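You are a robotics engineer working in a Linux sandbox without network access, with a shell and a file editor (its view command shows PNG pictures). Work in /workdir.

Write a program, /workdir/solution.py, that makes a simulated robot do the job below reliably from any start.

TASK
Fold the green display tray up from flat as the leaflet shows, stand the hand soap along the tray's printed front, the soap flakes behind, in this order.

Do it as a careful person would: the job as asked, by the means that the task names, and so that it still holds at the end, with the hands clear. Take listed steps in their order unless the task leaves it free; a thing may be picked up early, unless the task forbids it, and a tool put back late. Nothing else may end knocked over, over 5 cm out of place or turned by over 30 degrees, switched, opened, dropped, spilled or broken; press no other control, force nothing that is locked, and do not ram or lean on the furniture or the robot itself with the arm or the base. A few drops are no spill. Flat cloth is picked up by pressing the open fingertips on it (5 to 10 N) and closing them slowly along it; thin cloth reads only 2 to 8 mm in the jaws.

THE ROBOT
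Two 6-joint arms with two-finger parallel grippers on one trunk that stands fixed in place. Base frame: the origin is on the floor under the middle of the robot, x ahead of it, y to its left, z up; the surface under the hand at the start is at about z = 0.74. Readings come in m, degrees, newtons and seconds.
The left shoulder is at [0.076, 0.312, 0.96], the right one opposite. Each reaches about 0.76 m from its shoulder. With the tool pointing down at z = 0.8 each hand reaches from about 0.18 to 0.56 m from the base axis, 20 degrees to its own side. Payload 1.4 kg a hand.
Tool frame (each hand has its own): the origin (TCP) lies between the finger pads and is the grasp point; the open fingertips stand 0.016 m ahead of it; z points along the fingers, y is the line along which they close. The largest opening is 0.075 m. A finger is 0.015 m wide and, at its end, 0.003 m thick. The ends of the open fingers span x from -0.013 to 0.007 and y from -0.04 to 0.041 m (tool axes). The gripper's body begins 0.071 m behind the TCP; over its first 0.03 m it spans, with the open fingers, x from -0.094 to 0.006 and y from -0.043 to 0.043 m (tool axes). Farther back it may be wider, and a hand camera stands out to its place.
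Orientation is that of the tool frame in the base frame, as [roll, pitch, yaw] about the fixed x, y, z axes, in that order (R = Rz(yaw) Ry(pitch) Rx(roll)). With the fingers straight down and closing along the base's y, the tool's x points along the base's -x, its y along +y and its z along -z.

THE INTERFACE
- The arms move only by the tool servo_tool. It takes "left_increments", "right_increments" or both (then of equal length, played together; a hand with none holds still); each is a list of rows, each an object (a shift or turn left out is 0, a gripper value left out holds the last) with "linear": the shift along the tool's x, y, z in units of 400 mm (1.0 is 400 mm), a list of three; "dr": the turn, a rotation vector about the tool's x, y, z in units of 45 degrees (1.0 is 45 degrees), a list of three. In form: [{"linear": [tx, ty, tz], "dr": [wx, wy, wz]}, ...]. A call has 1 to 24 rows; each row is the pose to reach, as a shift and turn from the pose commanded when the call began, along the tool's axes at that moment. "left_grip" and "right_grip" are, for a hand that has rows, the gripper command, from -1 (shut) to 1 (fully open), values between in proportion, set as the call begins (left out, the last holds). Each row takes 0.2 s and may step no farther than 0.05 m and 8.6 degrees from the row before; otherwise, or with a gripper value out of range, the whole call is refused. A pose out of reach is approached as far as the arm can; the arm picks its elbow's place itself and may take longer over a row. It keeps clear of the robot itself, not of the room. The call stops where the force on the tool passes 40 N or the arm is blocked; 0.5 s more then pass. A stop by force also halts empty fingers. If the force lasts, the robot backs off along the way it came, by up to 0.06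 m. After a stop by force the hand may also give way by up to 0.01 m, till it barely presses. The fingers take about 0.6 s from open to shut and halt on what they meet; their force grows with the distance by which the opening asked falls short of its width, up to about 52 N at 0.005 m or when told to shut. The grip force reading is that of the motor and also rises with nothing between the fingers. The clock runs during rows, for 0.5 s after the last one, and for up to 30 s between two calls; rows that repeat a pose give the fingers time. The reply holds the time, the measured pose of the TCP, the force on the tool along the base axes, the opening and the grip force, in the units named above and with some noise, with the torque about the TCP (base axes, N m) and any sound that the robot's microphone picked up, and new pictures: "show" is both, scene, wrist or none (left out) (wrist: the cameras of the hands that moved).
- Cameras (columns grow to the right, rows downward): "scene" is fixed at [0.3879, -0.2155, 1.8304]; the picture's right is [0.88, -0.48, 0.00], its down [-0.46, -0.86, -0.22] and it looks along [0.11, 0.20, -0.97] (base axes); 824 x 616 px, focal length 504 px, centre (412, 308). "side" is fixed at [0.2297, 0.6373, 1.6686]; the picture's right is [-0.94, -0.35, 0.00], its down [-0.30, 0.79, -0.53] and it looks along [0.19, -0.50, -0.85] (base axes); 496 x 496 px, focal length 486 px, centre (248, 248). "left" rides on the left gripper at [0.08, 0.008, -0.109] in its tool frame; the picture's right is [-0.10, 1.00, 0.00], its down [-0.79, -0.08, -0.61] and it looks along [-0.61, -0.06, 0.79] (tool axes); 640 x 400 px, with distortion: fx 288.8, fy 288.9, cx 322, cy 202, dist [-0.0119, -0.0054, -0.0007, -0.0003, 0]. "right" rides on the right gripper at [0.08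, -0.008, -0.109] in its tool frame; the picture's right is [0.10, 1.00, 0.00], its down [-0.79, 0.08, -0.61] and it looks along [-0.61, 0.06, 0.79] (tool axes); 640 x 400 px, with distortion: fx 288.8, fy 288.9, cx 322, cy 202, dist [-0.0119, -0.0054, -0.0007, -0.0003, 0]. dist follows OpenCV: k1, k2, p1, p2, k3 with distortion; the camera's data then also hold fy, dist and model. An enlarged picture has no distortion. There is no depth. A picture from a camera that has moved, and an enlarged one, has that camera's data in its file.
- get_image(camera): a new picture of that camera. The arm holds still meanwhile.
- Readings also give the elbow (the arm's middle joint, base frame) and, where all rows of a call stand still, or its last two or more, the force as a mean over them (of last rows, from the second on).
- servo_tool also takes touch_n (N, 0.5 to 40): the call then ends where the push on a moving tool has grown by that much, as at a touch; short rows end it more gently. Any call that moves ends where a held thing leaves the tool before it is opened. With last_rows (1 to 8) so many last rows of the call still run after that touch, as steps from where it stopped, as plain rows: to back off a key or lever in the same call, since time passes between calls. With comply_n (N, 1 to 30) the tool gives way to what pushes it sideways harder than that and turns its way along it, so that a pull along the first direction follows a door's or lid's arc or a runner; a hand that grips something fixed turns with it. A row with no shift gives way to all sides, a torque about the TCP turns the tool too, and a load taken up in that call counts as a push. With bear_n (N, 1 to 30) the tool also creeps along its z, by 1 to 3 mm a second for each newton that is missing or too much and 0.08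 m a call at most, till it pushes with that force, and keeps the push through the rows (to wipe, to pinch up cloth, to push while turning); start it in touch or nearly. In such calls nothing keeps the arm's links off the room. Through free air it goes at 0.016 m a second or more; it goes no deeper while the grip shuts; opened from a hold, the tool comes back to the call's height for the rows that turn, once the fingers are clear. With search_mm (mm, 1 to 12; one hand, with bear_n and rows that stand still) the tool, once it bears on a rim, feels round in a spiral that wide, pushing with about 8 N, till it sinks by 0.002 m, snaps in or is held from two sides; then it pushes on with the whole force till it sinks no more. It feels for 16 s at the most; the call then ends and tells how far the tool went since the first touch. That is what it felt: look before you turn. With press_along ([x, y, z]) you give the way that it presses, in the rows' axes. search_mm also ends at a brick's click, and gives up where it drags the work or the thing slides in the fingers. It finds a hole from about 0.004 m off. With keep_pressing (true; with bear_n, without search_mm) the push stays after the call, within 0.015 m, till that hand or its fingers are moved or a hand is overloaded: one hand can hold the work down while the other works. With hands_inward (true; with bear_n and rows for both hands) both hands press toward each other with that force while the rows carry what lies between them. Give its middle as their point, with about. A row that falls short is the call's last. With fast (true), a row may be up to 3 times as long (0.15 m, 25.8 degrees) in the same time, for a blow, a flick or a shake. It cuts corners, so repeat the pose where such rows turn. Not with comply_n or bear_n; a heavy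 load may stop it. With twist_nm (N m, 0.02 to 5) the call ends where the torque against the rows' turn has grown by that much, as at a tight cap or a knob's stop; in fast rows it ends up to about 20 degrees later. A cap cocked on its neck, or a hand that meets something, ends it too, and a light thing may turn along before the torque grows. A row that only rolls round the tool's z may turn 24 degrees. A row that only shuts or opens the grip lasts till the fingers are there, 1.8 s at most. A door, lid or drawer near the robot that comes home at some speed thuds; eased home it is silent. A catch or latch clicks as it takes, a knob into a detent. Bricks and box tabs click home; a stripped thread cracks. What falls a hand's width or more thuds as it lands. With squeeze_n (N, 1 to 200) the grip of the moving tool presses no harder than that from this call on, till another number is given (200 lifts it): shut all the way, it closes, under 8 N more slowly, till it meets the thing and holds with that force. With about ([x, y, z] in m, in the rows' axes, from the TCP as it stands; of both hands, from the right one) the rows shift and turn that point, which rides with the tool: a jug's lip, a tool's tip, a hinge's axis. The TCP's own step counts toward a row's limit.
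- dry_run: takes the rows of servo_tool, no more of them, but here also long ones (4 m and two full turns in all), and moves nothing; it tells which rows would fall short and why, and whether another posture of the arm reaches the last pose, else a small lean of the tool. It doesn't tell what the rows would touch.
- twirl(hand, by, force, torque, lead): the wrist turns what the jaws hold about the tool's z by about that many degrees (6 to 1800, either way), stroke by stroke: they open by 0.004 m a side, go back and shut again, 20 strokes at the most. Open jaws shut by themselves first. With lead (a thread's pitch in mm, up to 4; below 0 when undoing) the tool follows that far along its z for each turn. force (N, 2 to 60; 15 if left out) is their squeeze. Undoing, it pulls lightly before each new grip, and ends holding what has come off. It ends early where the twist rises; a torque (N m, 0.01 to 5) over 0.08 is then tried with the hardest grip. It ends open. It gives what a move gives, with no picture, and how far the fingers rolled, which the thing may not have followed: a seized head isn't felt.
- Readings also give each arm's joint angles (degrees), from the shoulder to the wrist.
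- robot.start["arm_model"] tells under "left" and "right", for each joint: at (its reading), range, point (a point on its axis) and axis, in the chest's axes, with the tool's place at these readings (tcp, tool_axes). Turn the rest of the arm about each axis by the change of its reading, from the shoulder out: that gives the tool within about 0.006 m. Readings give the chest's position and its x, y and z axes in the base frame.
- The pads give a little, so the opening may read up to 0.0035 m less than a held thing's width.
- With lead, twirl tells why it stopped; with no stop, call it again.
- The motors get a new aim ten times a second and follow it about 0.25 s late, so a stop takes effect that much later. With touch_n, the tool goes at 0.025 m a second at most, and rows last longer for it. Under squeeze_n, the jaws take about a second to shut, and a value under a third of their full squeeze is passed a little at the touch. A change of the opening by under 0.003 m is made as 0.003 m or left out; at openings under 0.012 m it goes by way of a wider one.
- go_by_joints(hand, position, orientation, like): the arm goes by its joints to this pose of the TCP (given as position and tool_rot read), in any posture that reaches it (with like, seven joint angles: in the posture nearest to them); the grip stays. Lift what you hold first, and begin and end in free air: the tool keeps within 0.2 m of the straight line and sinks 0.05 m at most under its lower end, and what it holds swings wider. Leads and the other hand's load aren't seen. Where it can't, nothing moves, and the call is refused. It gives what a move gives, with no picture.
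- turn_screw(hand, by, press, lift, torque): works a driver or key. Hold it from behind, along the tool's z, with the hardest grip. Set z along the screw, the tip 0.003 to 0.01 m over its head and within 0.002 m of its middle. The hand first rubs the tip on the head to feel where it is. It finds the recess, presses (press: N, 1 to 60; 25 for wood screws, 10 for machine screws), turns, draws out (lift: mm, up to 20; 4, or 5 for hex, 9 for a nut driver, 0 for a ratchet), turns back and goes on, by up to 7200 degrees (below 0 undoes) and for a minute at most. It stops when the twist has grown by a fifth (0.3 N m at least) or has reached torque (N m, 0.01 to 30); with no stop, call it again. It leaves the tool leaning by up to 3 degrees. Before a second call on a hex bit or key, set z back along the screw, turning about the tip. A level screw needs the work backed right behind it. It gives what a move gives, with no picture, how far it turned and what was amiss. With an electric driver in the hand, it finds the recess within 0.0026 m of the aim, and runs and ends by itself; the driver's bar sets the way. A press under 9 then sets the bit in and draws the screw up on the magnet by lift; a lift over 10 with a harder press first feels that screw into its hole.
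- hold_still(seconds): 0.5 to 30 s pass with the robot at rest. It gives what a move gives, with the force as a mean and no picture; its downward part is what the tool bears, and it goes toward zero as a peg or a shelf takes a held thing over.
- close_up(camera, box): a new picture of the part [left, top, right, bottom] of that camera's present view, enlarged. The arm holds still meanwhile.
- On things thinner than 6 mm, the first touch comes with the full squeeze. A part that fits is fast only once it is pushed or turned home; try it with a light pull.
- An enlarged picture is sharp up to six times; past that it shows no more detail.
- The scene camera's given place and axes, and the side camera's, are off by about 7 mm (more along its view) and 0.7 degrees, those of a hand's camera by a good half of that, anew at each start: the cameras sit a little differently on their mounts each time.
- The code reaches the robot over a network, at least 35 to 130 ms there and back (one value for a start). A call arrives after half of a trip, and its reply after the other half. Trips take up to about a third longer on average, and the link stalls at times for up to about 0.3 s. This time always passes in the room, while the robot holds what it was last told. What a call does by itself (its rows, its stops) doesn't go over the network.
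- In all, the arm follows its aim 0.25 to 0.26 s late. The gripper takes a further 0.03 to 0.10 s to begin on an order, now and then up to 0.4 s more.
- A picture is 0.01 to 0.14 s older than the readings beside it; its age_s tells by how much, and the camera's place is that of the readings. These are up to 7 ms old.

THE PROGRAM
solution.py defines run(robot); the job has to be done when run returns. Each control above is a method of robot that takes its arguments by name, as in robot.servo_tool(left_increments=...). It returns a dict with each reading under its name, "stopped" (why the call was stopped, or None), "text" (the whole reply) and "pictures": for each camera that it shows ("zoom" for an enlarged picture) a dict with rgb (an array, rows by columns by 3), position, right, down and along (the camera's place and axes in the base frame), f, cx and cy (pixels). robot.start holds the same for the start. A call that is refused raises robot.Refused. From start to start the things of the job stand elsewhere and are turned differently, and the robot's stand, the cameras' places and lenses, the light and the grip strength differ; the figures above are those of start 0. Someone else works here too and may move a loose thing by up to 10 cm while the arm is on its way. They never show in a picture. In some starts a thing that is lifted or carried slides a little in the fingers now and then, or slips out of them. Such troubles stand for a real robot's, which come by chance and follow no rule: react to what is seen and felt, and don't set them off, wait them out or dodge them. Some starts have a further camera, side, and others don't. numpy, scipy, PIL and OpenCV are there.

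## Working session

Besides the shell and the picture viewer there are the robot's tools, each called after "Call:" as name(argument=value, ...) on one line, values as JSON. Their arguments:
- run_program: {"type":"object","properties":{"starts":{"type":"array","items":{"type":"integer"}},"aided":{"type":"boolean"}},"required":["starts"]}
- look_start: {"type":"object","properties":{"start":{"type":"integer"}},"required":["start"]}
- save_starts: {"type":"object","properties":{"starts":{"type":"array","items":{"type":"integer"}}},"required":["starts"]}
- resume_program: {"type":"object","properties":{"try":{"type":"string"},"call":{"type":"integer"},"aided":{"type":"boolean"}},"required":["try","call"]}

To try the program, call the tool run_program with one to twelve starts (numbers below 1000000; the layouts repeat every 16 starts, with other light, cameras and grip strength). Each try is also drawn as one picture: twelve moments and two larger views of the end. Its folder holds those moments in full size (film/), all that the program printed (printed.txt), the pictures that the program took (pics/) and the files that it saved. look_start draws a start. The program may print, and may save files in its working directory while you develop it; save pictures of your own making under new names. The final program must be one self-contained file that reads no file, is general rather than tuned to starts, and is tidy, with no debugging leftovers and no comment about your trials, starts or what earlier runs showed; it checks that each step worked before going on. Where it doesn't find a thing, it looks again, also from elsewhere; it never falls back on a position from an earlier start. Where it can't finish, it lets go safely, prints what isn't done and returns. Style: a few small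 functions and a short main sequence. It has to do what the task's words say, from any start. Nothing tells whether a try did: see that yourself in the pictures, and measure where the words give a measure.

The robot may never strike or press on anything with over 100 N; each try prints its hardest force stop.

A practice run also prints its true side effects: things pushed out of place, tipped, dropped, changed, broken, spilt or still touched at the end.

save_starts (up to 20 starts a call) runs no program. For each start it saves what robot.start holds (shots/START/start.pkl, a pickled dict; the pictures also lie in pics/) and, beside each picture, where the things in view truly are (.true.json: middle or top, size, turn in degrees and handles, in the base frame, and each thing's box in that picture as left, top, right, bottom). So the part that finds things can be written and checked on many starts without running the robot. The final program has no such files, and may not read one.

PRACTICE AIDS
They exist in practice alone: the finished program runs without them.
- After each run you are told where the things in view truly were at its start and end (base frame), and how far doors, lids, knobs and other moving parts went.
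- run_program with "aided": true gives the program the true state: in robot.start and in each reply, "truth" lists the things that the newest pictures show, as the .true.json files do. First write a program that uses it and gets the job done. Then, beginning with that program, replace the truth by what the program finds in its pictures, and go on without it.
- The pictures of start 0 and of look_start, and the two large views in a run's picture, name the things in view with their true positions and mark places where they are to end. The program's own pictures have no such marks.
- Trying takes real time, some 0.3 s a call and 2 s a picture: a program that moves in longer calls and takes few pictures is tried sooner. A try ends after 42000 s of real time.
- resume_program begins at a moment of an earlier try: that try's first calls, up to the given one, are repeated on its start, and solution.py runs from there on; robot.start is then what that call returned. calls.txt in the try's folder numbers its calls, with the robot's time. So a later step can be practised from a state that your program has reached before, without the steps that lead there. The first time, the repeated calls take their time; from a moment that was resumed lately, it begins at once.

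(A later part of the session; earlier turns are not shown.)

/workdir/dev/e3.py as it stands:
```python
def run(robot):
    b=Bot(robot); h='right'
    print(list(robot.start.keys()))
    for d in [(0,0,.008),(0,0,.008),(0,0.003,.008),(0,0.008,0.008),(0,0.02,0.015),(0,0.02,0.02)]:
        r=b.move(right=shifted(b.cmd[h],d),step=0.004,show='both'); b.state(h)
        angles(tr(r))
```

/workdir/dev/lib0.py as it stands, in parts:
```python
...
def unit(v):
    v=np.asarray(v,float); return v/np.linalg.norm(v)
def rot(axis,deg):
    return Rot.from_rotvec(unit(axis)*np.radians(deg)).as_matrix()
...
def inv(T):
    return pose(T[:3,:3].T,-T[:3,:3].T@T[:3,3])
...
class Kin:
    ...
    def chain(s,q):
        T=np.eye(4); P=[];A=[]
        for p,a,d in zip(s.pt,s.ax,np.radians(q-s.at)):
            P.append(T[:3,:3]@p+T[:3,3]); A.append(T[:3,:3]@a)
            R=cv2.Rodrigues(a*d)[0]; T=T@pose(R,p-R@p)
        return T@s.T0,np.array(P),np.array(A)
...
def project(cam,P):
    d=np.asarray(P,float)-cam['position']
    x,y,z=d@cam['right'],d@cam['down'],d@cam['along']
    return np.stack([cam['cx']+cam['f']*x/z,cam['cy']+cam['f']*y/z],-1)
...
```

Call:
run_program(starts=[11])

```text
start 11: the program ran to its end; ended at 80 s after 72 calls; force stops 0; side effects: none; picture: runs/012_start11/film.png
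truly, at the start (base frame, m): green display tray middle [0.447, -0.097, 0.741], turned 72.0 degrees; hand soap box middle [0.422, 0.413, 0.78], turned -158.0 degrees; hand soap box middle [0.537, 0.287, 0.78], turned 42.0 degrees; hand soap box middle [0.636, 0.243, 0.78], turned 170.0 degrees; soap flakes box middle [0.344, -0.389, 0.802], turned -139.0 degrees; soap flakes box middle [0.486, -0.369, 0.802], turned 128.0 degrees; green display tray left wall top middle [0.397, -0.254, 0.741], turned to 0.0 degrees (shut 90.0, open 0.0); green display tray left inner wall middle [0.388, -0.282, 0.741], turned to 0.0 degrees (shut 90.0, open 0.0); green display tray left outer wall middle [0.406, -0.225, 0.741], turned to 0.0 degrees (shut 90.0, open 0.0); green display tray left back ear middle [0.324, -0.196, 0.741], turned to 0.0 degrees (shut 90.0, open 0.0); green display tray left front ear middle [0.489, -0.249, 0.741], turned to 0.0 degrees (shut 90.0, open 0.0); green display tray back wall middle [0.363, -0.07, 0.741], turned to 0.0 degrees (shut 90.0, open 0.0); green display tray front wall middle [0.531, -0.123, 0.741], turned to 0.0 degrees (shut 90.0, open 0.0); green display tray right back ear middle [0.404, 0.056, 0.741], turned to 0.0 degrees (shut 90.0, open 0.0); green display tray right outer wall middle [0.488, 0.032, 0.741], turned to 0.0 degrees (shut 90.0, open 0.0); green display tray right front ear middle [0.57, 0.003, 0.741], turned to 0.0 degrees (shut 90.0, open 0.0)
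truly, at the end (base frame, m): green display tray middle [0.447, -0.097, 0.741], turned 72.0 degrees; hand soap box middle [0.425, 0.412, 0.78], turned -154.0 degrees; hand soap box middle [0.537, 0.287, 0.78], turned 42.0 degrees; hand soap box middle [0.636, 0.243, 0.78], turned 170.0 degrees; soap flakes box middle [0.376, -0.43, 0.802], turned -167.0 degrees; soap flakes box middle [0.497, -0.371, 0.802], turned 133.0 degrees; green display tray left front ear middle [0.489, -0.249, 0.741], turned to 0.0 degrees (shut 90.0, open 0.0); green display tray left inner wall middle [0.388, -0.282, 0.741], turned to 0.0 degrees (shut 90.0, open 0.0); green display tray left wall top middle [0.397, -0.254, 0.741], turned to 0.0 degrees (shut 90.0, open 0.0); green display tray left outer wall middle [0.406, -0.225, 0.741], turned to 0.0 degrees (shut 90.0, open 0.0); green display tray right inner wall middle [0.506, 0.088, 0.741], turned to 0.0 degrees (shut 90.0, open 0.0); green display tray right back ear middle [0.404, 0.056, 0.741], turned to 0.0 degrees (shut 90.0, open 0.0); green display tray right wall top middle [0.497, 0.061, 0.741], turned to 0.0 degrees (shut 90.0, open 0.0); green display tray front wall middle [0.531, -0.123, 0.741], turned to 0.0 degrees (shut 90.0, open 0.0); green display tray right outer wall middle [0.488, 0.032, 0.741], turned to 0.0 degrees (shut 90.0, open 0.0); green display tray left back ear middle [0.324, -0.196, 0.741], turned to 0.0 degrees (shut 90.0, open 0.0)
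truly, parts that move: green display tray left wall top turns from 90 (shut) to 0 (open) degrees: 0 at the start, 0 to 0 on the way, 0 at the end; green display tray left inner wall turns from 90 (shut) to 0 (open) degrees: 0 at the start, 0 to 0 on the way, 0 at the end; green display tray left outer wall turns from 90 (shut) to 0 (open) degrees: 0 at the start, 0 to 0 on the way, 0 at the end; green display tray left back ear turns from 90 (shut) to 0 (open) degrees: 0 at the start, 0 to 0 on the way, 0 at the end; green display tray left front ear turns from 90 (shut) to 0 (open) degrees: 0 at the start, 0 to 0 on the way, 0 at the end; green display tray back wall turns from 90 (shut) to 0 (open) degrees: 0 at the start, 0 to 0 on the way, 0 at the end; green display tray front wall turns from 90 (shut) to 0 (open) degrees: 0 at the start, 0 to 0 on the way, 0 at the end; green display tray right back ear turns from 90 (shut) to 0 (open) degrees: 0 at the start, 0 to 0 on the way, 0 at the end
```

```bash
cd /workdir; cat > dev/an1.py <<'E'
import sys,pickle; sys.path.insert(0,'dev')
from lib0 import *
log,start=pickle.load(open('runs/012_start11/id.pkl','rb'))
im=np.full((1200,1500,3),255,np.uint8)
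for hi,h in enumerate(('left','right')):
    K=Kin(start,h)
    QC=np.array([l[0][h] for l in log]); QM=np.array([np.array(l[1][h+'_joint angles'])[[0,1,3,4,5,6]] for l in log])
    TAU=[];D=[]
    for l,q in zip(log,QM):
        F,P,A=K.chain(q); J=np.r_[np.cross(A,F[:3,3]-P).T,A.T]
        TAU.append(J.T@np.r_[l[1][h+'_contact_force'],l[1][h+'_torque']]); D.append(F[:3,3]-l[1][h+'_position'])
    TAU=np.array(TAU); E=QM-QC
    print(h,'fk err',np.abs(D).max(0))
    dq=np.diff(QC,axis=0); dm=np.diff(QM,axis=0)
    for j in range(6):
        k=np.polyfit(np.radians(E[:,j]),TAU[:,j],1); res=np.std(TAU[:,j]-np.polyval(k,np.radians(E[:,j])))
        up=E[1:,j][dm[:,j]>1]; dn=E[1:,j][dm[:,j]<-1]
        print(j,'kp %.1f off %.2f res %.2f'%(k[0],k[1],res),'up %.2f+-%.2f dn %.2f+-%.2f'%(up.mean(),up.std(),dn.mean(),dn.std()),'stuck range',E[1:,j][np.abs(dm[:,j])<.15].round(1)[[0]] if 0 else (lambda a:(a.min().round(1),a.max().round(1)) if len(a) else '')(E[1:,j][np.abs(dm[:,j])<.15]))
        ox,oy=(j%3)*500+250,(hi*2+j//3)*300+150
        cv2.line(im,(ox-240,oy),(ox+240,oy),(200,200,200)); cv2.line(im,(ox,oy-140),(ox,oy+140),(200,200,200))
        for a,e in zip(dm[:,j],E[1:,j]): cv2.circle(im,(int(ox+a*15),int(oy-e*50)),3,(0,0,255),-1)
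cv2.imwrite('v/a.png',cv2.resize(im,None,fx=.7,fy=.7,interpolation=cv2.INTER_AREA))
E
python3 dev/an1.py
```

```text
left fk err [0.0009 0.0007 0.0005]
0 kp 24.3 off 0.02 res 0.36 up -0.08+-0.15 dn 0.32+-0.11 stuck range (np.float64(-0.1), np.float64(0.5))
1 kp 11.8 off -0.12 res 0.65 up -0.97+-0.25 dn 1.34+-0.19 stuck range (np.float64(-1.0), np.float64(1.8))
2 kp 99.9 off -0.15 res 0.75 up -0.54+-0.25 dn 0.72+-0.39 stuck range (np.float64(-0.7), np.float64(0.8))
3 kp -1.0 off -0.25 res 0.91 up -0.62+-0.32 dn 0.78+-0.40 stuck range (np.float64(-0.8), np.float64(0.7))
4 kp 4.9 off -0.03 res 0.19 up -0.89+-0.24 dn 0.68+-0.35 stuck range (np.float64(-0.7), np.float64(0.4))
5 kp 4.2 off 0.01 res 0.10 up -0.91+-0.31 dn 1.05+-0.32 stuck range (np.float64(-0.7), np.float64(0.9))
right fk err [0.0006 0.0006 0.0006]
0 kp 34.3 off -0.02 res 0.28 up -0.33+-0.18 dn 0.36+-0.21 stuck range (np.float64(-0.3), np.float64(0.2))
1 kp 18.1 off -0.05 res 0.64 up -0.79+-0.27 dn 1.40+-0.10 stuck range (np.float64(-1.7), np.float64(1.9))
2 kp 71.9 off 0.30 res 0.88 up -0.69+-0.48 dn 0.62+-0.31 stuck range (np.float64(-0.8), np.float64(1.2))
3 kp 10.2 off 0.23 res 0.87 up -0.64+-0.39 dn 1.02+-0.47 stuck range (np.float64(-0.8), np.float64(2.8))
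4 kp 3.2 off 0.00 res 0.17 up -0.99+-0.29 dn 1.02+-0.22 stuck range (np.float64(-0.8), np.float64(1.1))
5 kp 3.8 off 0.02 res 0.09 up -0.81+-0.27 dn 0.83+-0.31 stuck range (np.float64(-0.5), np.float64(0.8))
```

View /workdir/v/a.png

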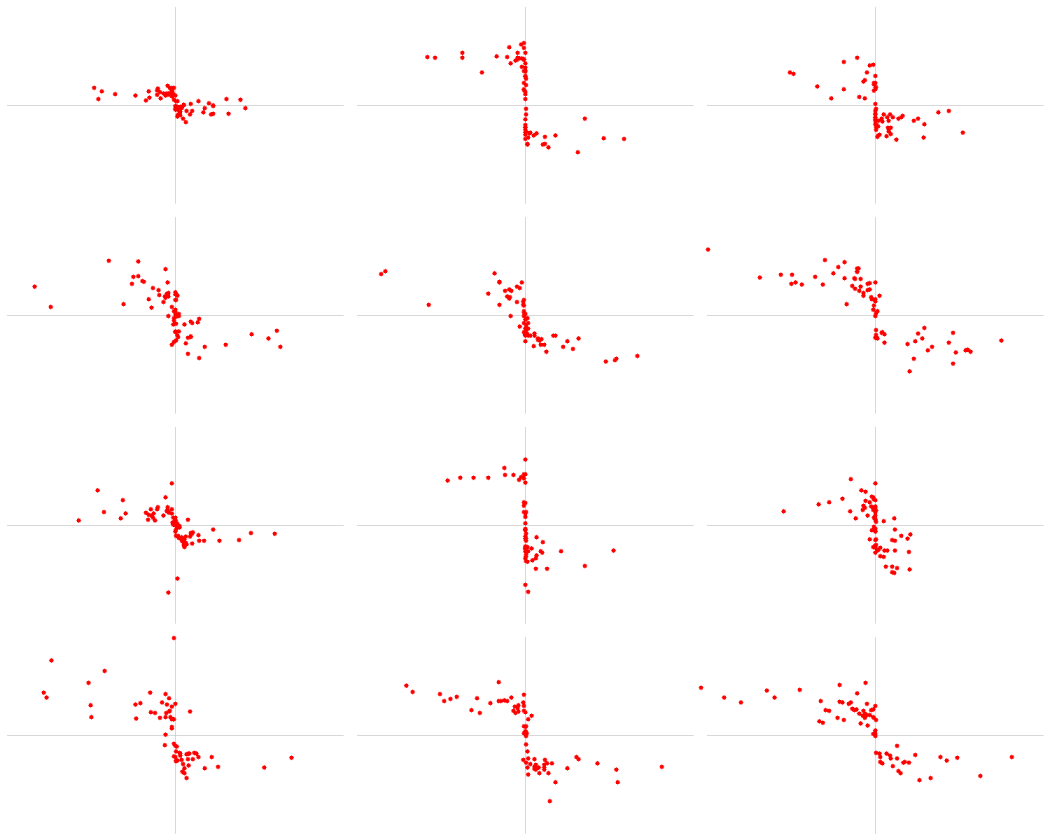

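```bash
cd /workdir; cat > dev/an2.py <<'E'
import sys,pickle; sys.path.insert(0,'dev')
from lib0 import *
log,start=pickle.load(open('runs/012_start11/id.pkl','rb'))
for h in ('left','right'):
    K=Kin(start,h)
    QC=np.array([l[0][h] for l in log]); QM=np.array([np.array(l[1][h+'_joint angles'])[[0,1,3,4,5,6]] for l in log])
    E=np.radians(QM-QC)
    for name in ('inv','pos','damp'):
        A=[];y=[]
        for l,q,e in zip(log,QM,E):
            F,P,Ax=K.chain(q); J=np.r_[np.cross(Ax,F[:3,3]-P).T,Ax.T]
            if name=='inv': M=np.linalg.inv(J.T)[:3]
            elif name=='pos': M=np.linalg.pinv(J[:3].T)
            else: M=(np.linalg.solve(J@J.T+1e-3*np.eye(6),J))[:3]
            A.append(np.c_[M*e,M]); y.append(l[1][h+'_contact_force'])
        A=np.concatenate(A); y=np.concatenate(y)
        k=np.linalg.lstsq(A,y,rcond=None)[0]
        print(h,name,k.round(1),'res',np.std(y-A@k).round(2),'of',np.std(y).round(2))
E
python3 dev/an2.py
```

```text
left inv [32.8 41.8 42.   3.6 -0.1  0.1 -0.5  0.4  0.4  0.4  0.2  0.2] res 1.0 of 2.55
left pos [ 30.8  41.  124.8   6.7  11.8   3.5   0.2  -0.4   0.2  -0.6   0.7   1.1] res 1.5 of 2.55
left damp [33.1 43.2 44.2  3.7 -0.1  0.2 -0.5  0.4  0.4  0.4  0.2  0.2] res 0.99 of 2.55
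right inv [46.6 49.3 37.5  8.9  8.1  1.6  1.2  0.   0.3  0.2 -0.1 -1.2] res 1.18 of 2.74
right pos [ 43.9  40.  104.5  19.4   5.9  -8.4  -0.4   0.6  -0.4   1.1  -1.1  -1. ] res 1.75 of 2.74
right damp [47.  51.3 39.7  9.2  8.1  1.7  1.3  0.   0.3  0.2 -0.1 -1.3] res 1.17 of 2.74
```

```bash
cd /workdir; cat > dev/geo.py <<'E'
import sys,json,glob; sys.path.insert(0,'dev')
from lib0 import *
from collections import defaultdict
D=defaultdict(list)
for i in range(16):
    T={}
    for f in glob.glob(f'shots/{i}/pics/*.true.json'):
        for t in json.load(open(f))['things']:
            if t['name'].startswith('green'): T[t['name'][19:]]=t
    c=np.array(T['']['centre'][:2]); 
    a=[(T[k]['centre'][:2]-c)*(1 if k.startswith('right') else -1) for k in T if k.endswith(('inner wall','wall top','outer wall'))]
    u=unit(np.sum(a,0)); R=np.array([u,[-u[1],u[0]]])
    for k,t in T.items():
        if not k: continue
        for f in('centre','pivot','handles'):
            if f in t:
                p=np.abs(R@(np.array(t[f]).ravel()[:2]-c)); D[(k.split()[-1] if 'ear' in k else k.replace('right ','').replace('left ',''),f)].append(p)
for k,v in sorted(D.items()): print(k,(np.mean(v,0)*1000).round(1),len(v))
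cam=json.load(open('runs/002_start8/pics/006_zoom.json')); cam={k:np.array(v) for k,v in cam.items()}
im=cv2.imread('runs/002_start8/tray.png')
s=3.6; u,v=np.meshgrid((np.arange(1800)-900)/s,(np.arange(1000)-500)/s)
R=rot(Z,89); P=np.stack([u/1000,-v/1000,0*u],-1)@R.T+[0.489,-0.07,0.743]
m=project(cam,P).astype(np.float32)
o=cv2.remap(im,m[...,0],m[...,1],cv2.INTER_CUBIC); o=cv2.convertScaleAbs(o,alpha=1.5)
for x in range(-240,241,20): cv2.line(o,(int(900+x*s),0),(int(900+x*s),12),(0,0,255)); cv2.putText(o,str(x),(int(890+x*s),25),0,.4,(0,0,255))
cv2.imwrite('v/a.png',o)
E
python3 dev/geo.py
```

```text
('back wall', 'centre') [ 0.3 88.2] 10
('back wall', 'pivot') [ 0.4 61.6] 10
('ear', 'centre') [132.1  86.7] 45
('ear', 'handles') [154.4  82.8] 45
('ear', 'pivot') [105.   88.8] 45
('front wall', 'centre') [ 0.4 88.1] 10
('front wall', 'pivot') [ 0.3 61.3] 10
('inner wall', 'centre') [194.2   0.3] 28
('inner wall', 'handles') [212.3   0.4] 28
('inner wall', 'pivot') [168.1   0.4] 28
('outer wall', 'centre') [135.    0.3] 27
('outer wall', 'pivot') [108.4   0.3] 27
('wall top', 'centre') [164.8   0.3] 28
('wall top', 'pivot') [161.3   0.4] 28
```

View /workdir/v/a.png

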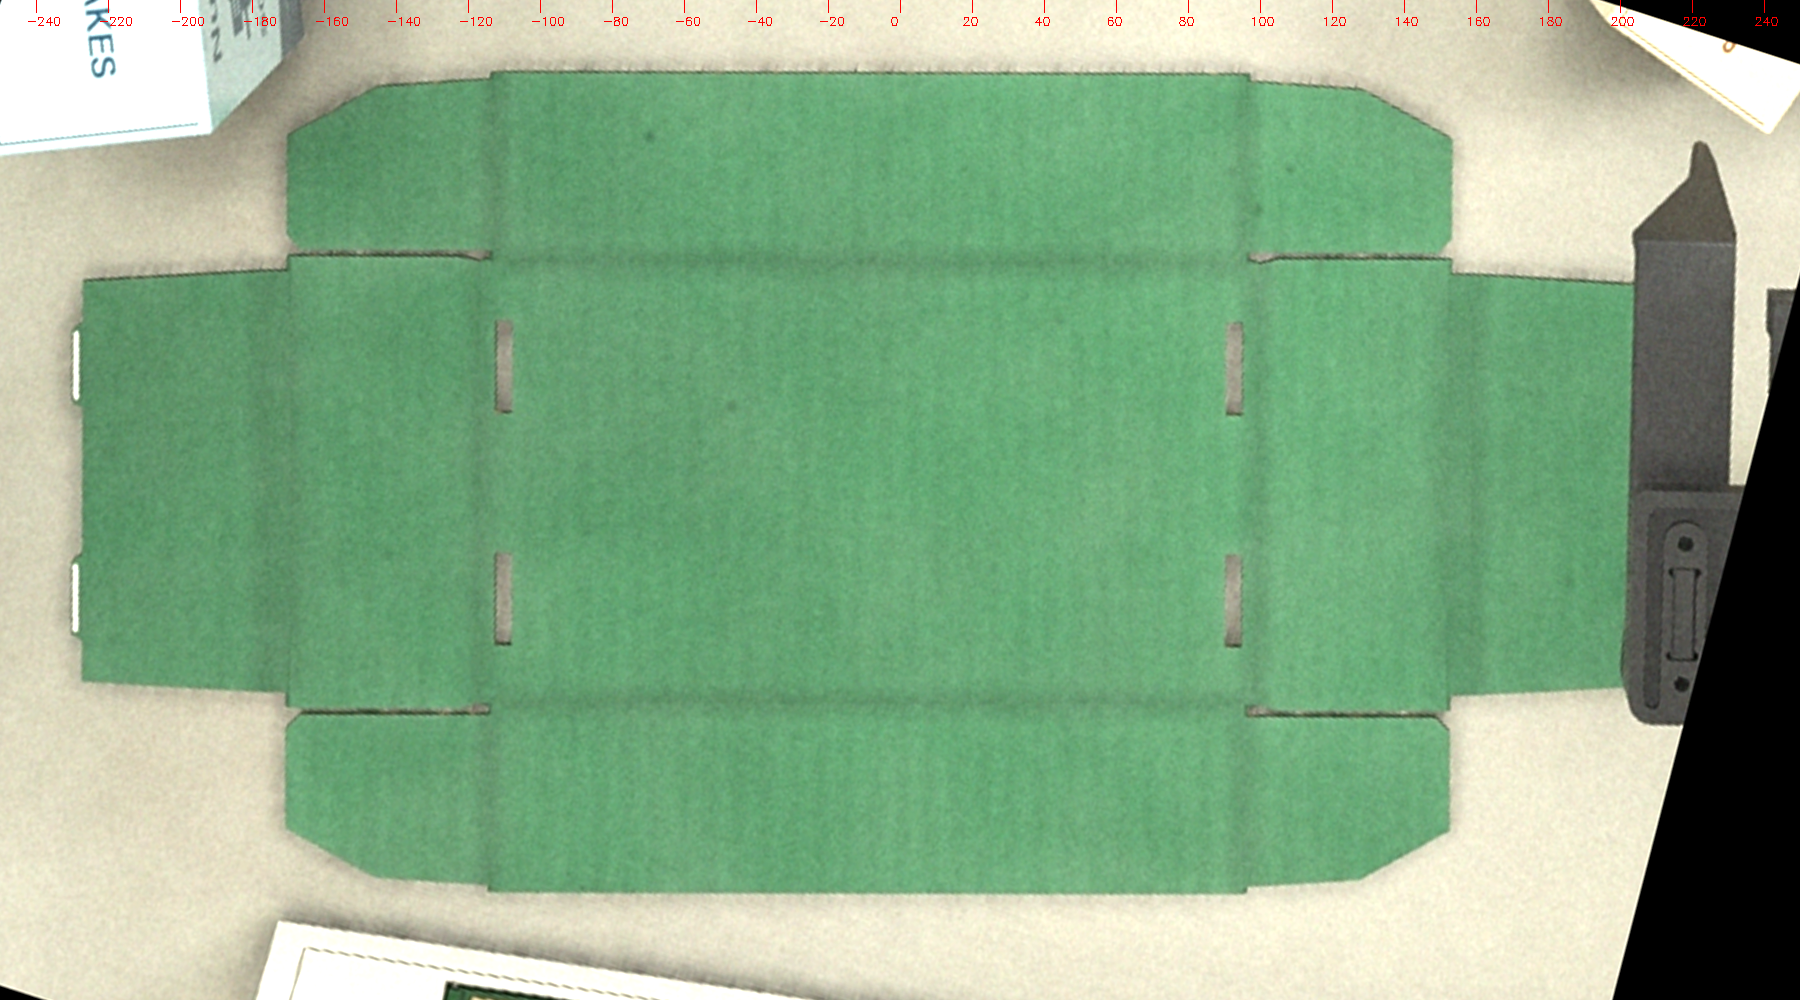

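```bash
cd /workdir; cat > dev/lib1.py <<'E'
import time
import cv2
import numpy as np
from scipy.spatial.transform import Rotation as Rot
np.set_printoptions(precision=4, suppress=True, linewidth=200)
X, Y, Z = np.eye(3)
HANDS=('left','right')
def unit(v):
    v=np.asarray(v,float); return v/np.linalg.norm(v)
def rot(axis,deg):
    return cv2.Rodrigues(unit(axis)*np.radians(deg))[0]
def pose(R,p):
    T=np.eye(4); T[:3,:3]=R; T[:3,3]=p; return T
def inv(T):
    return pose(T[:3,:3].T,-T[:3,:3].T@T[:3,3])
def rvec(R): return Rot.from_matrix(R).as_rotvec()
def app(T,p): return np.asarray(p,float)@T[:3,:3].T+T[:3,3]
def shifted(T,d):
    T=T.copy(); T[:3,3]+=d; return T
def blend(A,B,s):
    return pose(A[:3,:3]@cv2.Rodrigues(rvec(A[:3,:3].T@B[:3,:3])*s)[0],A[:3,3]+(B[:3,3]-A[:3,3])*s)
def apart(A,B):
    return np.linalg.norm(A[:3,3]-B[:3,3]),np.degrees(np.linalg.norm(rvec(A[:3,:3].T@B[:3,:3])))
DOWN=np.diag([-1.,1,-1])
USED=[0,1,3,4,5,6]
STIFF=np.array([70,70,70,10,10,10.])*np.pi/180
SLACK=np.array([0.3,1.1,0.65,0.7,0.9,0.9])
class Arm:
    def __init__(s,start,hand):
        m=start['arm_model'][hand]; k=USED; s.name=hand
        C=pose(np.array(start['chest axes']).T,start['chest position'])
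        s.at=np.array(m['at'])[k]; s.lim=np.array(m['range'])[k]
        s.pt=app(C,np.array(m['point'])[k])
        s.ax=np.array([unit(a) for a in np.array(m['axis'])[k]@C[:3,:3].T])
        U,_,Vt=np.linalg.svd(np.array(m['tool_axes']).T)
        s.T0=C@pose(U@Vt,m['tcp'])
        s.read(start); s.aim=s.q.copy(); s.cmd=s.fk(s.q); s.side=np.zeros(6); s.push=np.zeros(3); s.bias=np.zeros(6); s.qc=s.q.copy()
    def read(s,r):
        h=s.name
        s.T=pose(Rot.from_euler('xyz',r[h+'_tool_rot'],degrees=True).as_matrix(),r[h+'_position'])
        s.q=np.array(r[h+'_joint angles'])[USED]; s.F=np.array(r.get(h+'_mean force',r[h+'_contact_force'])); s.width=r[h+'_grip_width']
    def chain(s,q):
        T=np.eye(4); P=[];A=[]
        for p,a,d in zip(s.pt,s.ax,np.radians(q-s.at)):
            P.append(T[:3,:3]@p+T[:3,3]); A.append(T[:3,:3]@a)
            R=cv2.Rodrigues(a*d)[0]; T=T@pose(R,p-R@p)
        return T@s.T0,np.array(P),np.array(A)
    def fk(s,q): return s.chain(q)[0]
    def ik(s,T,q,it=60):
        q=np.array(q,float)
        for _ in range(it):
            F,P,A=s.chain(q)
            e=np.r_[T[:3,3]-F[:3,3],0.2*cv2.Rodrigues(T[:3,:3]@F[:3,:3].T)[0].ravel()]
            if np.linalg.norm(e)<5e-5: break
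            J=np.r_[np.cross(A,F[:3,3]-P).T,0.2*A.T]
            dq=np.degrees(J.T@np.linalg.solve(J@J.T+1e-4*np.eye(6),e))
            q=np.clip(q+dq*min(1,20/np.abs(dq).max()),s.lim[:,0]+1,s.lim[:,1]-1)
        return q,np.linalg.norm(e)
    def margin(s,q): return np.minimum(q-s.lim[:,0],s.lim[:,1]-q).min()
    def command(s,q,push):
        s.side=np.clip(s.side+(q-s.aim)/0.1,-1,1); s.aim=q; s.push=push
        F,P,A=s.chain(q)
        tau=np.cross(A,F[:3,3]+0.014*F[:3,2]-P)@push
        s.qc=np.clip(q+SLACK*s.side+s.bias+tau/STIFF,s.lim[:,0]+.3,s.lim[:,1]-.3)
        return s.fk(s.qc)
class Bot:
    def __init__(s,robot):
        s.r=robot; s.last=robot.start
        s.arm={h:Arm(robot.start,h) for h in HANDS}; s.L=s.arm['left']; s.R=s.arm['right']
    def call(s,name,**k):
        r=getattr(s.r,name)(**k)
        if 'left_position' in r:
            s.last=r
            for a in s.arm.values(): a.read(r)
        return r
    def sync(s,h,T):
        a=s.arm[h]; q,e=a.ik(T,a.q,200); T=a.fk(q)
        s.call('go_by_joints',hand=h,position=T[:3,3].tolist(),orientation=Rot.from_matrix(T[:3,:3]).as_euler('xyz',degrees=True).tolist(),like=np.insert(q,2,0).tolist())
        a.cmd=T; a.qc=q; a.aim=a.q.copy(); a.side=np.clip((q-a.q)/SLACK,-1,1); a.push=np.zeros(3)
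    def play(s,qs,pushes={},hold=1,show=None,**k):
        rows={}
        for h,Q in qs.items():
            a=s.arm[h]; f0=a.push; f1=np.asarray(pushes.get(h,f0),float)
            rows[h]=[a.command(q,f0+(f1-f0)*(i+1)/len(Q)) for i,q in enumerate(Q)]
        n=max(len(v) for v in rows.values())+hold
        fine={h:[] for h in rows}; prev={h:s.arm[h].cmd for h in rows}
        for i in range(n):
            nx={h:v[min(i,len(v)-1)] for h,v in rows.items()}
            m=int(max(1,np.ceil(max(max(np.array(apart(prev[h],nx[h]))/[0.048,8.3]) for h in rows))))
            for h in rows: fine[h]+=[blend(prev[h],nx[h],(j+1)/m) for j in range(m)]
            prev=nx
        N=len(fine[h])
        for i in range(0,N,24):
            a=dict(k)
            for h in fine:
                D=[inv(s.arm[h].cmd)@T for T in fine[h][i:i+24]]
                a[h+'_increments']=[{'linear':(d[:3,3]/0.4).tolist(),'dr':(np.degrees(rvec(d[:3,:3]))/45).tolist()} for d in D]
            if show and i+24>=N: a['show']=show
            r=s.call('servo_tool',**a)
            short=[l for l in r['text'].split('\n') if 'out of reach' in l]
            if r['stopped'] or short:
                print('STOP',(r['stopped'] or '')[:70],[x[:12]+x[50:170] for x in short])
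                for h in fine:
                    a=s.arm[h]; a.cmd=a.T.copy(); a.aim=a.q.copy(); a.side*=0; a.push=np.zeros(3)
                return r
            for h in fine: s.arm[h].cmd=fine[h][i:i+24][-1]
        return r
    def move(s,step=0.02,astep=7,push=None,**k):
        paths={h:k.pop(h) for h in HANDS if h in k}
        paths={h:[p] if isinstance(p,np.ndarray) or p is None else list(p) for h,p in paths.items()}
        prev={h:s.arm[h].fk(s.arm[h].aim) for h in paths}; qs={h:[s.arm[h].aim] for h in paths}
        nmin=k.pop('n',1)
        for i in range(max(len(p) for p in paths.values())):
            nx={h:p[min(i,len(p)-1)] for h,p in paths.items()}
            nx={h:prev[h] if T is None else T for h,T in nx.items()}
            n=int(max(nmin,np.ceil(max(max(np.array(apart(prev[h],nx[h]))/[step,astep]) for h in paths)-1e-6)))
            for h in paths:
                for j in range(n):
                    q,e=s.arm[h].ik(blend(prev[h],nx[h],(j+1)/n),qs[h][-1]); qs[h].append(q)
                if e>1e-3: print('IK',h,'%.4f'%e,q.round())
            prev=nx
        if push is not None and not isinstance(push,dict): push={h:push for h in paths}
        return s.play({h:q[1:] for h,q in qs.items()},push or {},**k)
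    def go(s,h,T,q0=None,**k):
        a=s.arm[h]; qb,e=a.ik(T,a.aim if q0 is None else q0,200)
        if e>1e-3: print('IK',h,'%.4f'%e,qb.round())
        n=max(1,int(np.abs(qb-a.aim).max()/6))
        return s.play({h:[a.aim+(qb-a.aim)*i/n for i in range(1,n+1)]},{h:np.zeros(3)},**k)
    def state(s,h,tag=''):
        a=s.arm[h]; C=a.fk(a.aim)
        print(tag,h[0],'p',a.T[:3,3],'err',((a.T-C)[:3,3]*1000).round(1),'dq',(a.q-a.aim).round(1),'F',a.F.round(1))
def project(cam,P):
    d=np.asarray(P,float)-cam['position']
    x,y,z=d@cam['right'],d@cam['down'],d@cam['along']
    return np.stack([cam['cx']+cam['f']*x/z,cam['cy']+cam['f']*y/z],-1)
def tr(r):
    t=r['truth']; return t['things'] if isinstance(t,dict) else t
def truth(b):
    return tr(b.r.get_image(camera='scene'))
def angles(t,tag='',only=None):
    s=[]; head=''
    for x in t:
        if 'now' in x:
            n=''.join(w[0] for w in x['name'].split()[3:]).upper()
            if abs(x['now'])>=0.5: s.append(n+'=%.0f'%x['now'])
        elif x['name']=='green display tray': head=str(x['centre'])+' yaw %s tilt %s'%(x['yaw'],x['tilt'])
    print(tag,head,' '.join(sorted(s)))
def tray_frame(t):
    x=[x for x in t if x['name']=='green display tray'][0]
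    yaw=(x['yaw']+180)%180-90
    return pose(rot(Z,yaw),[x['centre'][0],x['centre'][1],0.74])
E
cat > dev/e2.py <<'E'
def run(robot):
    b=Bot(robot)
    t=tr(robot.start)
    F=tray_frame(t)
    W=lambda R,p: F@pose(R,p)
    RL=rot(X,-20)@rot(Y,-10)@DOWN
    b.sync('right',pose(DOWN,[0.35,-0.25,0.95]))
    b.sync('left',W(RL,[0.0,0.06,0.2]))
    b.move(left=W(RL,[0.0,0.06,0.04]),left_grip=-1); b.state('left')
    b.move(left=W(RL,[0.0,0.06,0.018]),step=0.005); b.state('left')
    for f in (5,10,20,30):
        b.move(left=None,push=-f*Z,n=2,hold=3); b.state('left',f)
    h='right'; a=b.R
    tip=np.array([0,-0.038,0.016])
    R0=rot(X,30)@DOWN
    at=lambda p,R=R0: W(R,np.array(p)-R@tip)
    def show(tag):
        M=inv(F)@a.T; p=app(M,tip); print(tag,'tip',(p*1000).round(1),a.F.round(1),'L',b.L.T[:3,3],b.L.F.round(1)); return p
    x=-0.083
    b.go(h,at([x,-0.175,0.06])); b.state(h)
    b.move(right=at([x,-0.175,0.01]));  b.state(h)
    b.move(right=at([x,-0.175,0.0]),step=0.004,push=-2*Z); show('down')
    b.move(right=at([x,-0.16,0.0]),step=0.004,push=-1*Z+5*Y); show('in')
    r=b.move(right=at([x,-0.158,0.02]),step=0.003,push=5*Y,show='both'); show('up')
    angles(tr(r))
    for y,z in ((-0.13,0.03),(-0.11,0.035),(-0.095,0.035),(-0.08,0.03),(-0.065,0.025)):
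        r=b.move(right=at([x,y,z]),push=0*Y,step=0.008,show='both'); show(y); angles(tr(r))
        r=b.move(right=at([x,-0.16,0.015]),show='scene'); angles(tr(r),'   released')
E
cat dev/lib1.py dev/e2.py > solution.py
```

```text
(no output)
```

Call:
run_program(starts=[4], aided=true)

```text
start 4: the program ran to its end; ended at 41 s after 23 calls; force stops 0; side effects: soap tray is still touched; picture: runs/013_start4/film.png
truly, at the start (base frame, m): green display tray middle [0.468, 0.003, 0.741], turned -97.0 degrees; hand soap box middle [0.301, 0.236, 0.78], turned 67.0 degrees; hand soap box middle [0.482, 0.288, 0.78], turned 35.0 degrees; hand soap box middle [0.284, 0.132, 0.78], turned 69.0 degrees; soap flakes box middle [0.365, -0.47, 0.802], turned -25.0 degrees; soap flakes box middle [0.481, -0.441, 0.802], turned -108.0 degrees; green display tray right front ear middle [0.365, -0.117, 0.741], turned to 0.0 degrees (shut 90.0, open 0.0); green display tray left front ear middle [0.399, 0.145, 0.741], turned to 0.0 degrees (shut 90.0, open 0.0); green display tray front wall middle [0.38, 0.014, 0.741], turned to 0.0 degrees (shut 90.0, open 0.0); green display tray right inner wall middle [0.443, -0.19, 0.741], turned to 0.0 degrees (shut 90.0, open 0.0); green display tray right wall top middle [0.446, -0.161, 0.741], turned to 0.0 degrees (shut 90.0, open 0.0); green display tray right outer wall middle [0.45, -0.131, 0.741], turned to 0.0 degrees (shut 90.0, open 0.0); green display tray left outer wall middle [0.485, 0.137, 0.741], turned to 0.0 degrees (shut 90.0, open 0.0); green display tray left wall top middle [0.489, 0.166, 0.741], turned to 0.0 degrees (shut 90.0, open 0.0); green display tray left inner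 wall middle [0.493, 0.195, 0.741], turned to 0.0 degrees (shut 90.0, open 0.0); green display tray right back ear middle [0.537, -0.139, 0.741], turned to 0.0 degrees (shut 90.0, open 0.0)
truly, at the end (base frame, m): green display tray middle [0.468, 0.003, 0.741], turned -97.0 degrees; hand soap box middle [0.301, 0.236, 0.78], turned 67.0 degrees; hand soap box middle [0.482, 0.288, 0.78], turned 35.0 degrees; hand soap box middle [0.284, 0.132, 0.78], turned 69.0 degrees; soap flakes box middle [0.365, -0.47, 0.802], turned -25.0 degrees; soap flakes box middle [0.481, -0.441, 0.802], turned -108.0 degrees; green display tray right front ear middle [0.365, -0.117, 0.741], turned to -0.0 degrees (shut 90.0, open 0.0); green display tray left outer wall middle [0.485, 0.136, 0.741], turned to 0.0 degrees (shut 90.0, open 0.0); green display tray right outer wall middle [0.45, -0.131, 0.741], turned to -0.0 degrees (shut 90.0, open 0.0); green display tray left wall top middle [0.489, 0.166, 0.741], turned to -0.0 degrees (shut 90.0, open 0.0); green display tray right wall top middle [0.446, -0.161, 0.741], turned to 0.0 degrees (shut 90.0, open 0.0); green display tray left back ear middle [0.571, 0.122, 0.741], turned to 0.0 degrees (shut 90.0, open 0.0); green display tray left front ear middle [0.399, 0.145, 0.741], turned to 0.0 degrees (shut 90.0, open 0.0); green display tray back wall middle [0.555, -0.009, 0.741], turned to -0.0 degrees (shut 90.0, open 0.0); green display tray front wall middle [0.38, 0.014, 0.741], turned to -0.0 degrees (shut 90.0, open 0.0); green display tray right inner wall middle [0.443, -0.19, 0.741], turned to 0.0 degrees (shut 90.0, open 0.0)
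truly, parts that move: green display tray right front ear turns from 90 (shut) to 0 (open) degrees: 0 at the start, 0 to 0 on the way, -0 at the end; green display tray left front ear turns from 90 (shut) to 0 (open) degrees: 0 at the start, 0 to 0 on the way, 0 at the end; green display tray front wall turns from 90 (shut) to 0 (open) degrees: 0 at the start, 0 to 0 on the way, -0 at the end; green display tray right inner wall turns from 90 (shut) to 0 (open) degrees: 0 at the start, 0 to 0 on the way, 0 at the end; green display tray right wall top turns from 90 (shut) to 0 (open) degrees: 0 at the start, 0 to 0 on the way, 0 at the end; green display tray right outer wall turns from 90 (shut) to 0 (open) degrees: 0 at the start, 0 to 0 on the way, -0 at the end; green display tray left outer wall turns from 90 (shut) to 0 (open) degrees: 0 at the start, 0 to 0 on the way, 0 at the end; green display tray left wall top turns from 90 (shut) to 0 (open) degrees: 0 at the start, 0 to 0 on the way, -0 at the end
 l p [0.474  0.0631 0.7797] err [-1.3  0.5 -0.3] dq [ 0.1 -0.1  0.2  0.2  0.1 -0.2] F [1.2 0.  2.2]
 l p [0.4754 0.0623 0.7646] err [ 0.1 -0.3  6.6] dq [ 0.1 -0.8 -0.1  0.8  0.  -0.2] F [-0.4 -0.6  5.6]
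5 l p [0.4755 0.0627 0.7626] err [0.2 0.1 4.6] dq [ 0.1 -0.6 -0.   0.6  0.1 -0.3] F [ 1.7  1.  10.7]
10 l p [0.4752 0.0636 0.7607] err [-0.1  1.   2.7] dq [ 0.  -0.4  0.1  0.4  0.  -0.4] F [ 1.3  1.1 15.7]
20 l p [0.4727 0.0652 0.756 ] err [-2.6  2.6 -2. ] dq [-0.1  0.1  0.3  0.4  0.2 -0.5] F [ 2.5 -0.1 25.2]
STOP stopped in row 4 (left hand): the arm was blocked (hand on something o []
30 l p [0.4756 0.0636 0.7639] err [ 0.2 -0.1  0.1] dq [0. 0. 0. 0. 0. 0.] F [ 5.3 -1.2 33.8]
 r p [ 0.3669 -0.1359  0.8353] err [-0.4 -0.   2.4] dq [-0.  -0.4 -0.1  0.6  0.1  0.7] F [ 0.7 -1.9  2.3]
 r p [ 0.3664 -0.1351  0.7851] err [-0.9  0.8  2.2] dq [-0.  -0.3 -0.1  0.5 -0.2  0.8] F [ 0.9 -0.3  3.3]
down tip [ -86.3 -174.6   -0.7] [ 0.4 -1.7  2.9] L [0.4756 0.0631 0.7646] [-4.6  1.6  4.5]
in tip [ -81.7 -145.7    5.7] [-4.7 -2.   1.9] L [0.4757 0.0631 0.7646] [-4.8  1.1  4.7]
up tip [ -81.6 -141.4   27.1] [ 0.2 -1.3 -2.9] L [0.4757 0.0631 0.7646] [-4.5  2.7  5.3]
 [0.468, 0.003, 0.741] yaw -97.0 tilt 0 
-0.13 tip [ -81.6 -130.3   32.7] [-0.8 -2.  -1.5] L [0.4757 0.0631 0.7646] [-5.3  2.5  5.5]
 [0.468, 0.003, 0.741] yaw -97.0 tilt 0 
   released [0.468, 0.003, 0.741] yaw -97.0 tilt 0 
-0.11 tip [ -83.4 -111.3   36.5] [-6.1 -2.5  0.8] L [0.4757 0.063  0.7646] [-3.6  2.9  6. ]
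 [0.468, 0.003, 0.741] yaw -97.0 tilt 0 
   released [0.468, 0.003, 0.741] yaw -97.0 tilt 0 
-0.095 tip [-82.2 -95.9  37.2] [-4.9 -3.1  1.9] L [0.4757 0.063  0.7646] [-3.8  2.1  5.2]
 [0.468, 0.003, 0.741] yaw -97.0 tilt 0 
   released [0.468, 0.003, 0.741] yaw -97.0 tilt 0 
-0.08 tip [-81.8 -80.2  32.9] [-6.4 -3.2  1.2] L [0.4757 0.063  0.7646] [-3.4  1.8  5.3]
 [0.468, 0.003, 0.741] yaw -97.0 tilt 0 
   released [0.468, 0.003, 0.741] yaw -97.0 tilt 0 
-0.065 tip [-81.7 -65.1  27.8] [-5.6 -3.3  1.4] L [0.4757 0.063  0.7646] [-3.8  3.   5. ]
 [0.468, 0.003, 0.741] yaw -97.0 tilt 0 
   released [0.468, 0.003, 0.741] yaw -97.0 tilt 0
```

```bash
cd /workdir; python3 - <<'E'
s=open('dev/e2.py').read()
s=s.replace("for f in (5,10,20,30):","for f in (18,):").replace("b.state('left')\n    b.move","\n    b.move").replace(";  b.state(h)","").replace("; b.state(h)","")
s=s.replace("""push=-2*Z); show('down')""","""push=-4*Z); show('down')
    b.move(right=at([x,-0.16,0.0]),step=0.004,push=-3*Z+2*Y); show('in0')""")
s=s.replace("push=-1*Z+5*Y)","push=-3*Z+6*Y,n=2,show='wrist')")
s=s.replace("r=b.move(right=at([x,-0.158,0.02]),step=0.003,push=5*Y,show='both'); show('up')","""b.move(right=None,push=5*Y+1*Z,n=3); show('up0')
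    r=b.move(right=at([x,-0.156,0.02]),step=0.003,push=3*Y,show='both'); show('up')""")
open('dev/e2.py','w').write(s)
E
cat dev/lib1.py dev/e2.py > solution.py
```

```text
(no output)
```

Call:
run_program(starts=[4], aided=true)

```text
start 4: the program ran to its end; ended at 39 s after 22 calls; force stops 0; side effects: soap tray is still touched; picture: runs/014_start4/film.png
truly, at the start (base frame, m): green display tray middle [0.468, 0.003, 0.741], turned -97.0 degrees; hand soap box middle [0.301, 0.236, 0.78], turned 67.0 degrees; hand soap box middle [0.482, 0.288, 0.78], turned 35.0 degrees; hand soap box middle [0.284, 0.132, 0.78], turned 69.0 degrees; soap flakes box middle [0.365, -0.47, 0.802], turned -25.0 degrees; soap flakes box middle [0.481, -0.441, 0.802], turned -108.0 degrees; green display tray right front ear middle [0.365, -0.117, 0.741], turned to 0.0 degrees (shut 90.0, open 0.0); green display tray left front ear middle [0.399, 0.145, 0.741], turned to 0.0 degrees (shut 90.0, open 0.0); green display tray front wall middle [0.38, 0.014, 0.741], turned to 0.0 degrees (shut 90.0, open 0.0); green display tray right inner wall middle [0.443, -0.19, 0.741], turned to 0.0 degrees (shut 90.0, open 0.0); green display tray right wall top middle [0.446, -0.161, 0.741], turned to 0.0 degrees (shut 90.0, open 0.0); green display tray right outer wall middle [0.45, -0.131, 0.741], turned to 0.0 degrees (shut 90.0, open 0.0); green display tray left outer wall middle [0.485, 0.137, 0.741], turned to 0.0 degrees (shut 90.0, open 0.0); green display tray left wall top middle [0.489, 0.166, 0.741], turned to 0.0 degrees (shut 90.0, open 0.0); green display tray left inner wall middle [0.493, 0.195, 0.741], turned to 0.0 degrees (shut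 90.0, open 0.0); green display tray right back ear middle [0.537, -0.139, 0.741], turned to 0.0 degrees (shut 90.0, open 0.0)
truly, at the end (base frame, m): green display tray middle [0.467, 0.003, 0.741], turned -98.0 degrees; hand soap box middle [0.301, 0.236, 0.78], turned 67.0 degrees; hand soap box middle [0.482, 0.288, 0.78], turned 35.0 degrees; hand soap box middle [0.284, 0.132, 0.78], turned 69.0 degrees; soap flakes box middle [0.365, -0.47, 0.802], turned -25.0 degrees; soap flakes box middle [0.481, -0.441, 0.802], turned -108.0 degrees; green display tray right front ear middle [0.363, -0.116, 0.742], turned to 0.7 degrees (shut 90.0, open 0.0); green display tray left outer wall middle [0.486, 0.137, 0.742], turned to 0.0 degrees (shut 90.0, open 0.0); green display tray right outer wall middle [0.449, -0.13, 0.742], turned to 0.0 degrees (shut 90.0, open 0.0); green display tray left wall top middle [0.49, 0.167, 0.742], turned to -0.0 degrees (shut 90.0, open 0.0); green display tray right wall top middle [0.445, -0.16, 0.742], turned to -0.0 degrees (shut 90.0, open 0.0); green display tray left back ear middle [0.571, 0.122, 0.742], turned to 0.0 degrees (shut 90.0, open 0.0); green display tray left front ear middle [0.399, 0.146, 0.742], turned to 0.0 degrees (shut 90.0, open 0.0); green display tray right inner wall middle [0.441, -0.189, 0.742], turned to -0.0 degrees (shut 90.0, open 0.0); green display tray back wall middle [0.554, -0.009, 0.742], turned to 0.0 degrees (shut 90.0, open 0.0); green display tray front wall middle [0.38, 0.015, 0.742], turned to 0.0 degrees (shut 90.0, open 0.0)
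truly, parts that move: green display tray right front ear turns from 90 (shut) to 0 (open) degrees: 0 at the start, 0 to 0.7 on the way, 0.7 at the end; green display tray left front ear turns from 90 (shut) to 0 (open) degrees: 0 at the start, 0 to 0 on the way, 0 at the end; green display tray front wall turns from 90 (shut) to 0 (open) degrees: 0 at the start, 0 to 0 on the way, 0 at the end; green display tray right inner wall turns from 90 (shut) to 0 (open) degrees: 0 at the start, 0 to 0 on the way, -0 at the end; green display tray right wall top turns from 90 (shut) to 0 (open) degrees: 0 at the start, 0 to 0 on the way, -0 at the end; green display tray right outer wall turns from 90 (shut) to 0 (open) degrees: 0 at the start, 0 to 0 on the way, 0 at the end; green display tray left outer wall turns from 90 (shut) to 0 (open) degrees: 0 at the start, 0 to 0 on the way, 0 at the end; green display tray left wall top turns from 90 (shut) to 0 (open) degrees: 0 at the start, 0 to 0 on the way, -0 at the end
 l p [0.4753 0.0621 0.7646] err [ 0.  -0.5  6.6] dq [ 0.1 -0.8 -0.1  0.8 -0.1 -0.4] F [-2.5  0.1  5.5]
18 l p [0.4738 0.0644 0.7572] err [-1.5  1.8 -0.8] dq [ 0.  -0.   0.1  0.4  0.2 -0.5] F [ 0.9  1.1 23.4]
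down tip [ -90.  -177.6   -1.8] [ 0.7 -2.6  8.7] L [0.4739 0.0644 0.7572] [-0.3  1.3 24.3]
in0 tip [ -89.5 -176.3   -1.2] [-5.4 -7.9 10.1] L [0.4739 0.0645 0.7572] [ 1.   0.4 23.4]
in tip [ -87.7 -160.1   -1.7] [-5.8 -5.   5.8] L [0.4737 0.0651 0.7573] [-0.4  1.6 23.4]
up0 tip [ -87.4 -159.8   -1.4] [-7.  -6.3  1.7] L [0.4736 0.0651 0.7573] [ 0.   0.5 24.8]
up tip [ -83.9 -147.3   20.2] [-0.1 -0.8 -4.3] L [0.4736 0.065  0.7573] [ 1.   1.  24.4]
 [0.467, 0.003, 0.741] yaw -98.0 tilt 0 RFE=1
-0.13 tip [ -85.  -131.9   28.1] [-0.2 -0.6 -3.2] L [0.4736 0.065  0.7573] [ 0.5  0.5 24.2]
 [0.467, 0.003, 0.741] yaw -98.0 tilt 0 RFE=1
   released [0.467, 0.003, 0.741] yaw -98.0 tilt 0 RFE=1
-0.11 tip [ -84.2 -111.6   32.9] [-4.8 -2.3  0.7] L [0.4736 0.065  0.7573] [ 0.   0.9 22.6]
 [0.467, 0.003, 0.741] yaw -98.0 tilt 0 RFE=1
   released [0.467, 0.003, 0.741] yaw -98.0 tilt 0 RFE=1
-0.095 tip [-84.  -95.7  33.8] [-5.6 -2.6  1.7] L [0.4736 0.065  0.7573] [ 0.7  1.  24.4]
 [0.467, 0.003, 0.741] yaw -98.0 tilt 0 RFE=1
   released [0.467, 0.003, 0.741] yaw -98.0 tilt 0 RFE=1
-0.08 tip [-84.  -81.7  29.2] [-5.8 -3.5  1.4] L [0.4736 0.065  0.7573] [ 0.9  1.8 23.8]
 [0.467, 0.003, 0.741] yaw -98.0 tilt 0 RFE=1
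   released [0.467, 0.003, 0.741] yaw -98.0 tilt 0 RFE=1
-0.065 tip [-83.7 -66.6  23.9] [-5.9 -3.5  1.7] L [0.4735 0.065  0.7573] [ 0.7  1.3 23.4]
 [0.467, 0.003, 0.741] yaw -98.0 tilt 0 RFE=1
   released [0.467, 0.003, 0.741] yaw -98.0 tilt 0 RFE=1
```

```bash
cd /workdir; python3 - <<'E'
s=open('dev/e2.py').read()
s=s[:s.index("    b.move(right=None,push=5*Y+1*Z")]
s+='''    def pic(n):
        r=robot.close_up(camera='right',box=[190,105,320,195]); cv2.imwrite(n+'.png',cv2.convertScaleAbs(r['pictures']['zoom']['rgb'][:,:,::-1],alpha=1.8)); angles(tr(r))
    pic('p0')
    for i,z in enumerate((0,0.002,0.004,0.006,0.009)):
        b.move(right=at([x,-0.16,z]),push=6*Y,n=2); show(z); pic('p%d'%(i+1))
    import os; print(os.getcwd(),os.path.exists('/workdir/dev/lib1.py'))
'''
open('dev/e3.py','w').write(s)
E
cat dev/lib1.py dev/e3.py > solution.py
```

```text
(no output)
```

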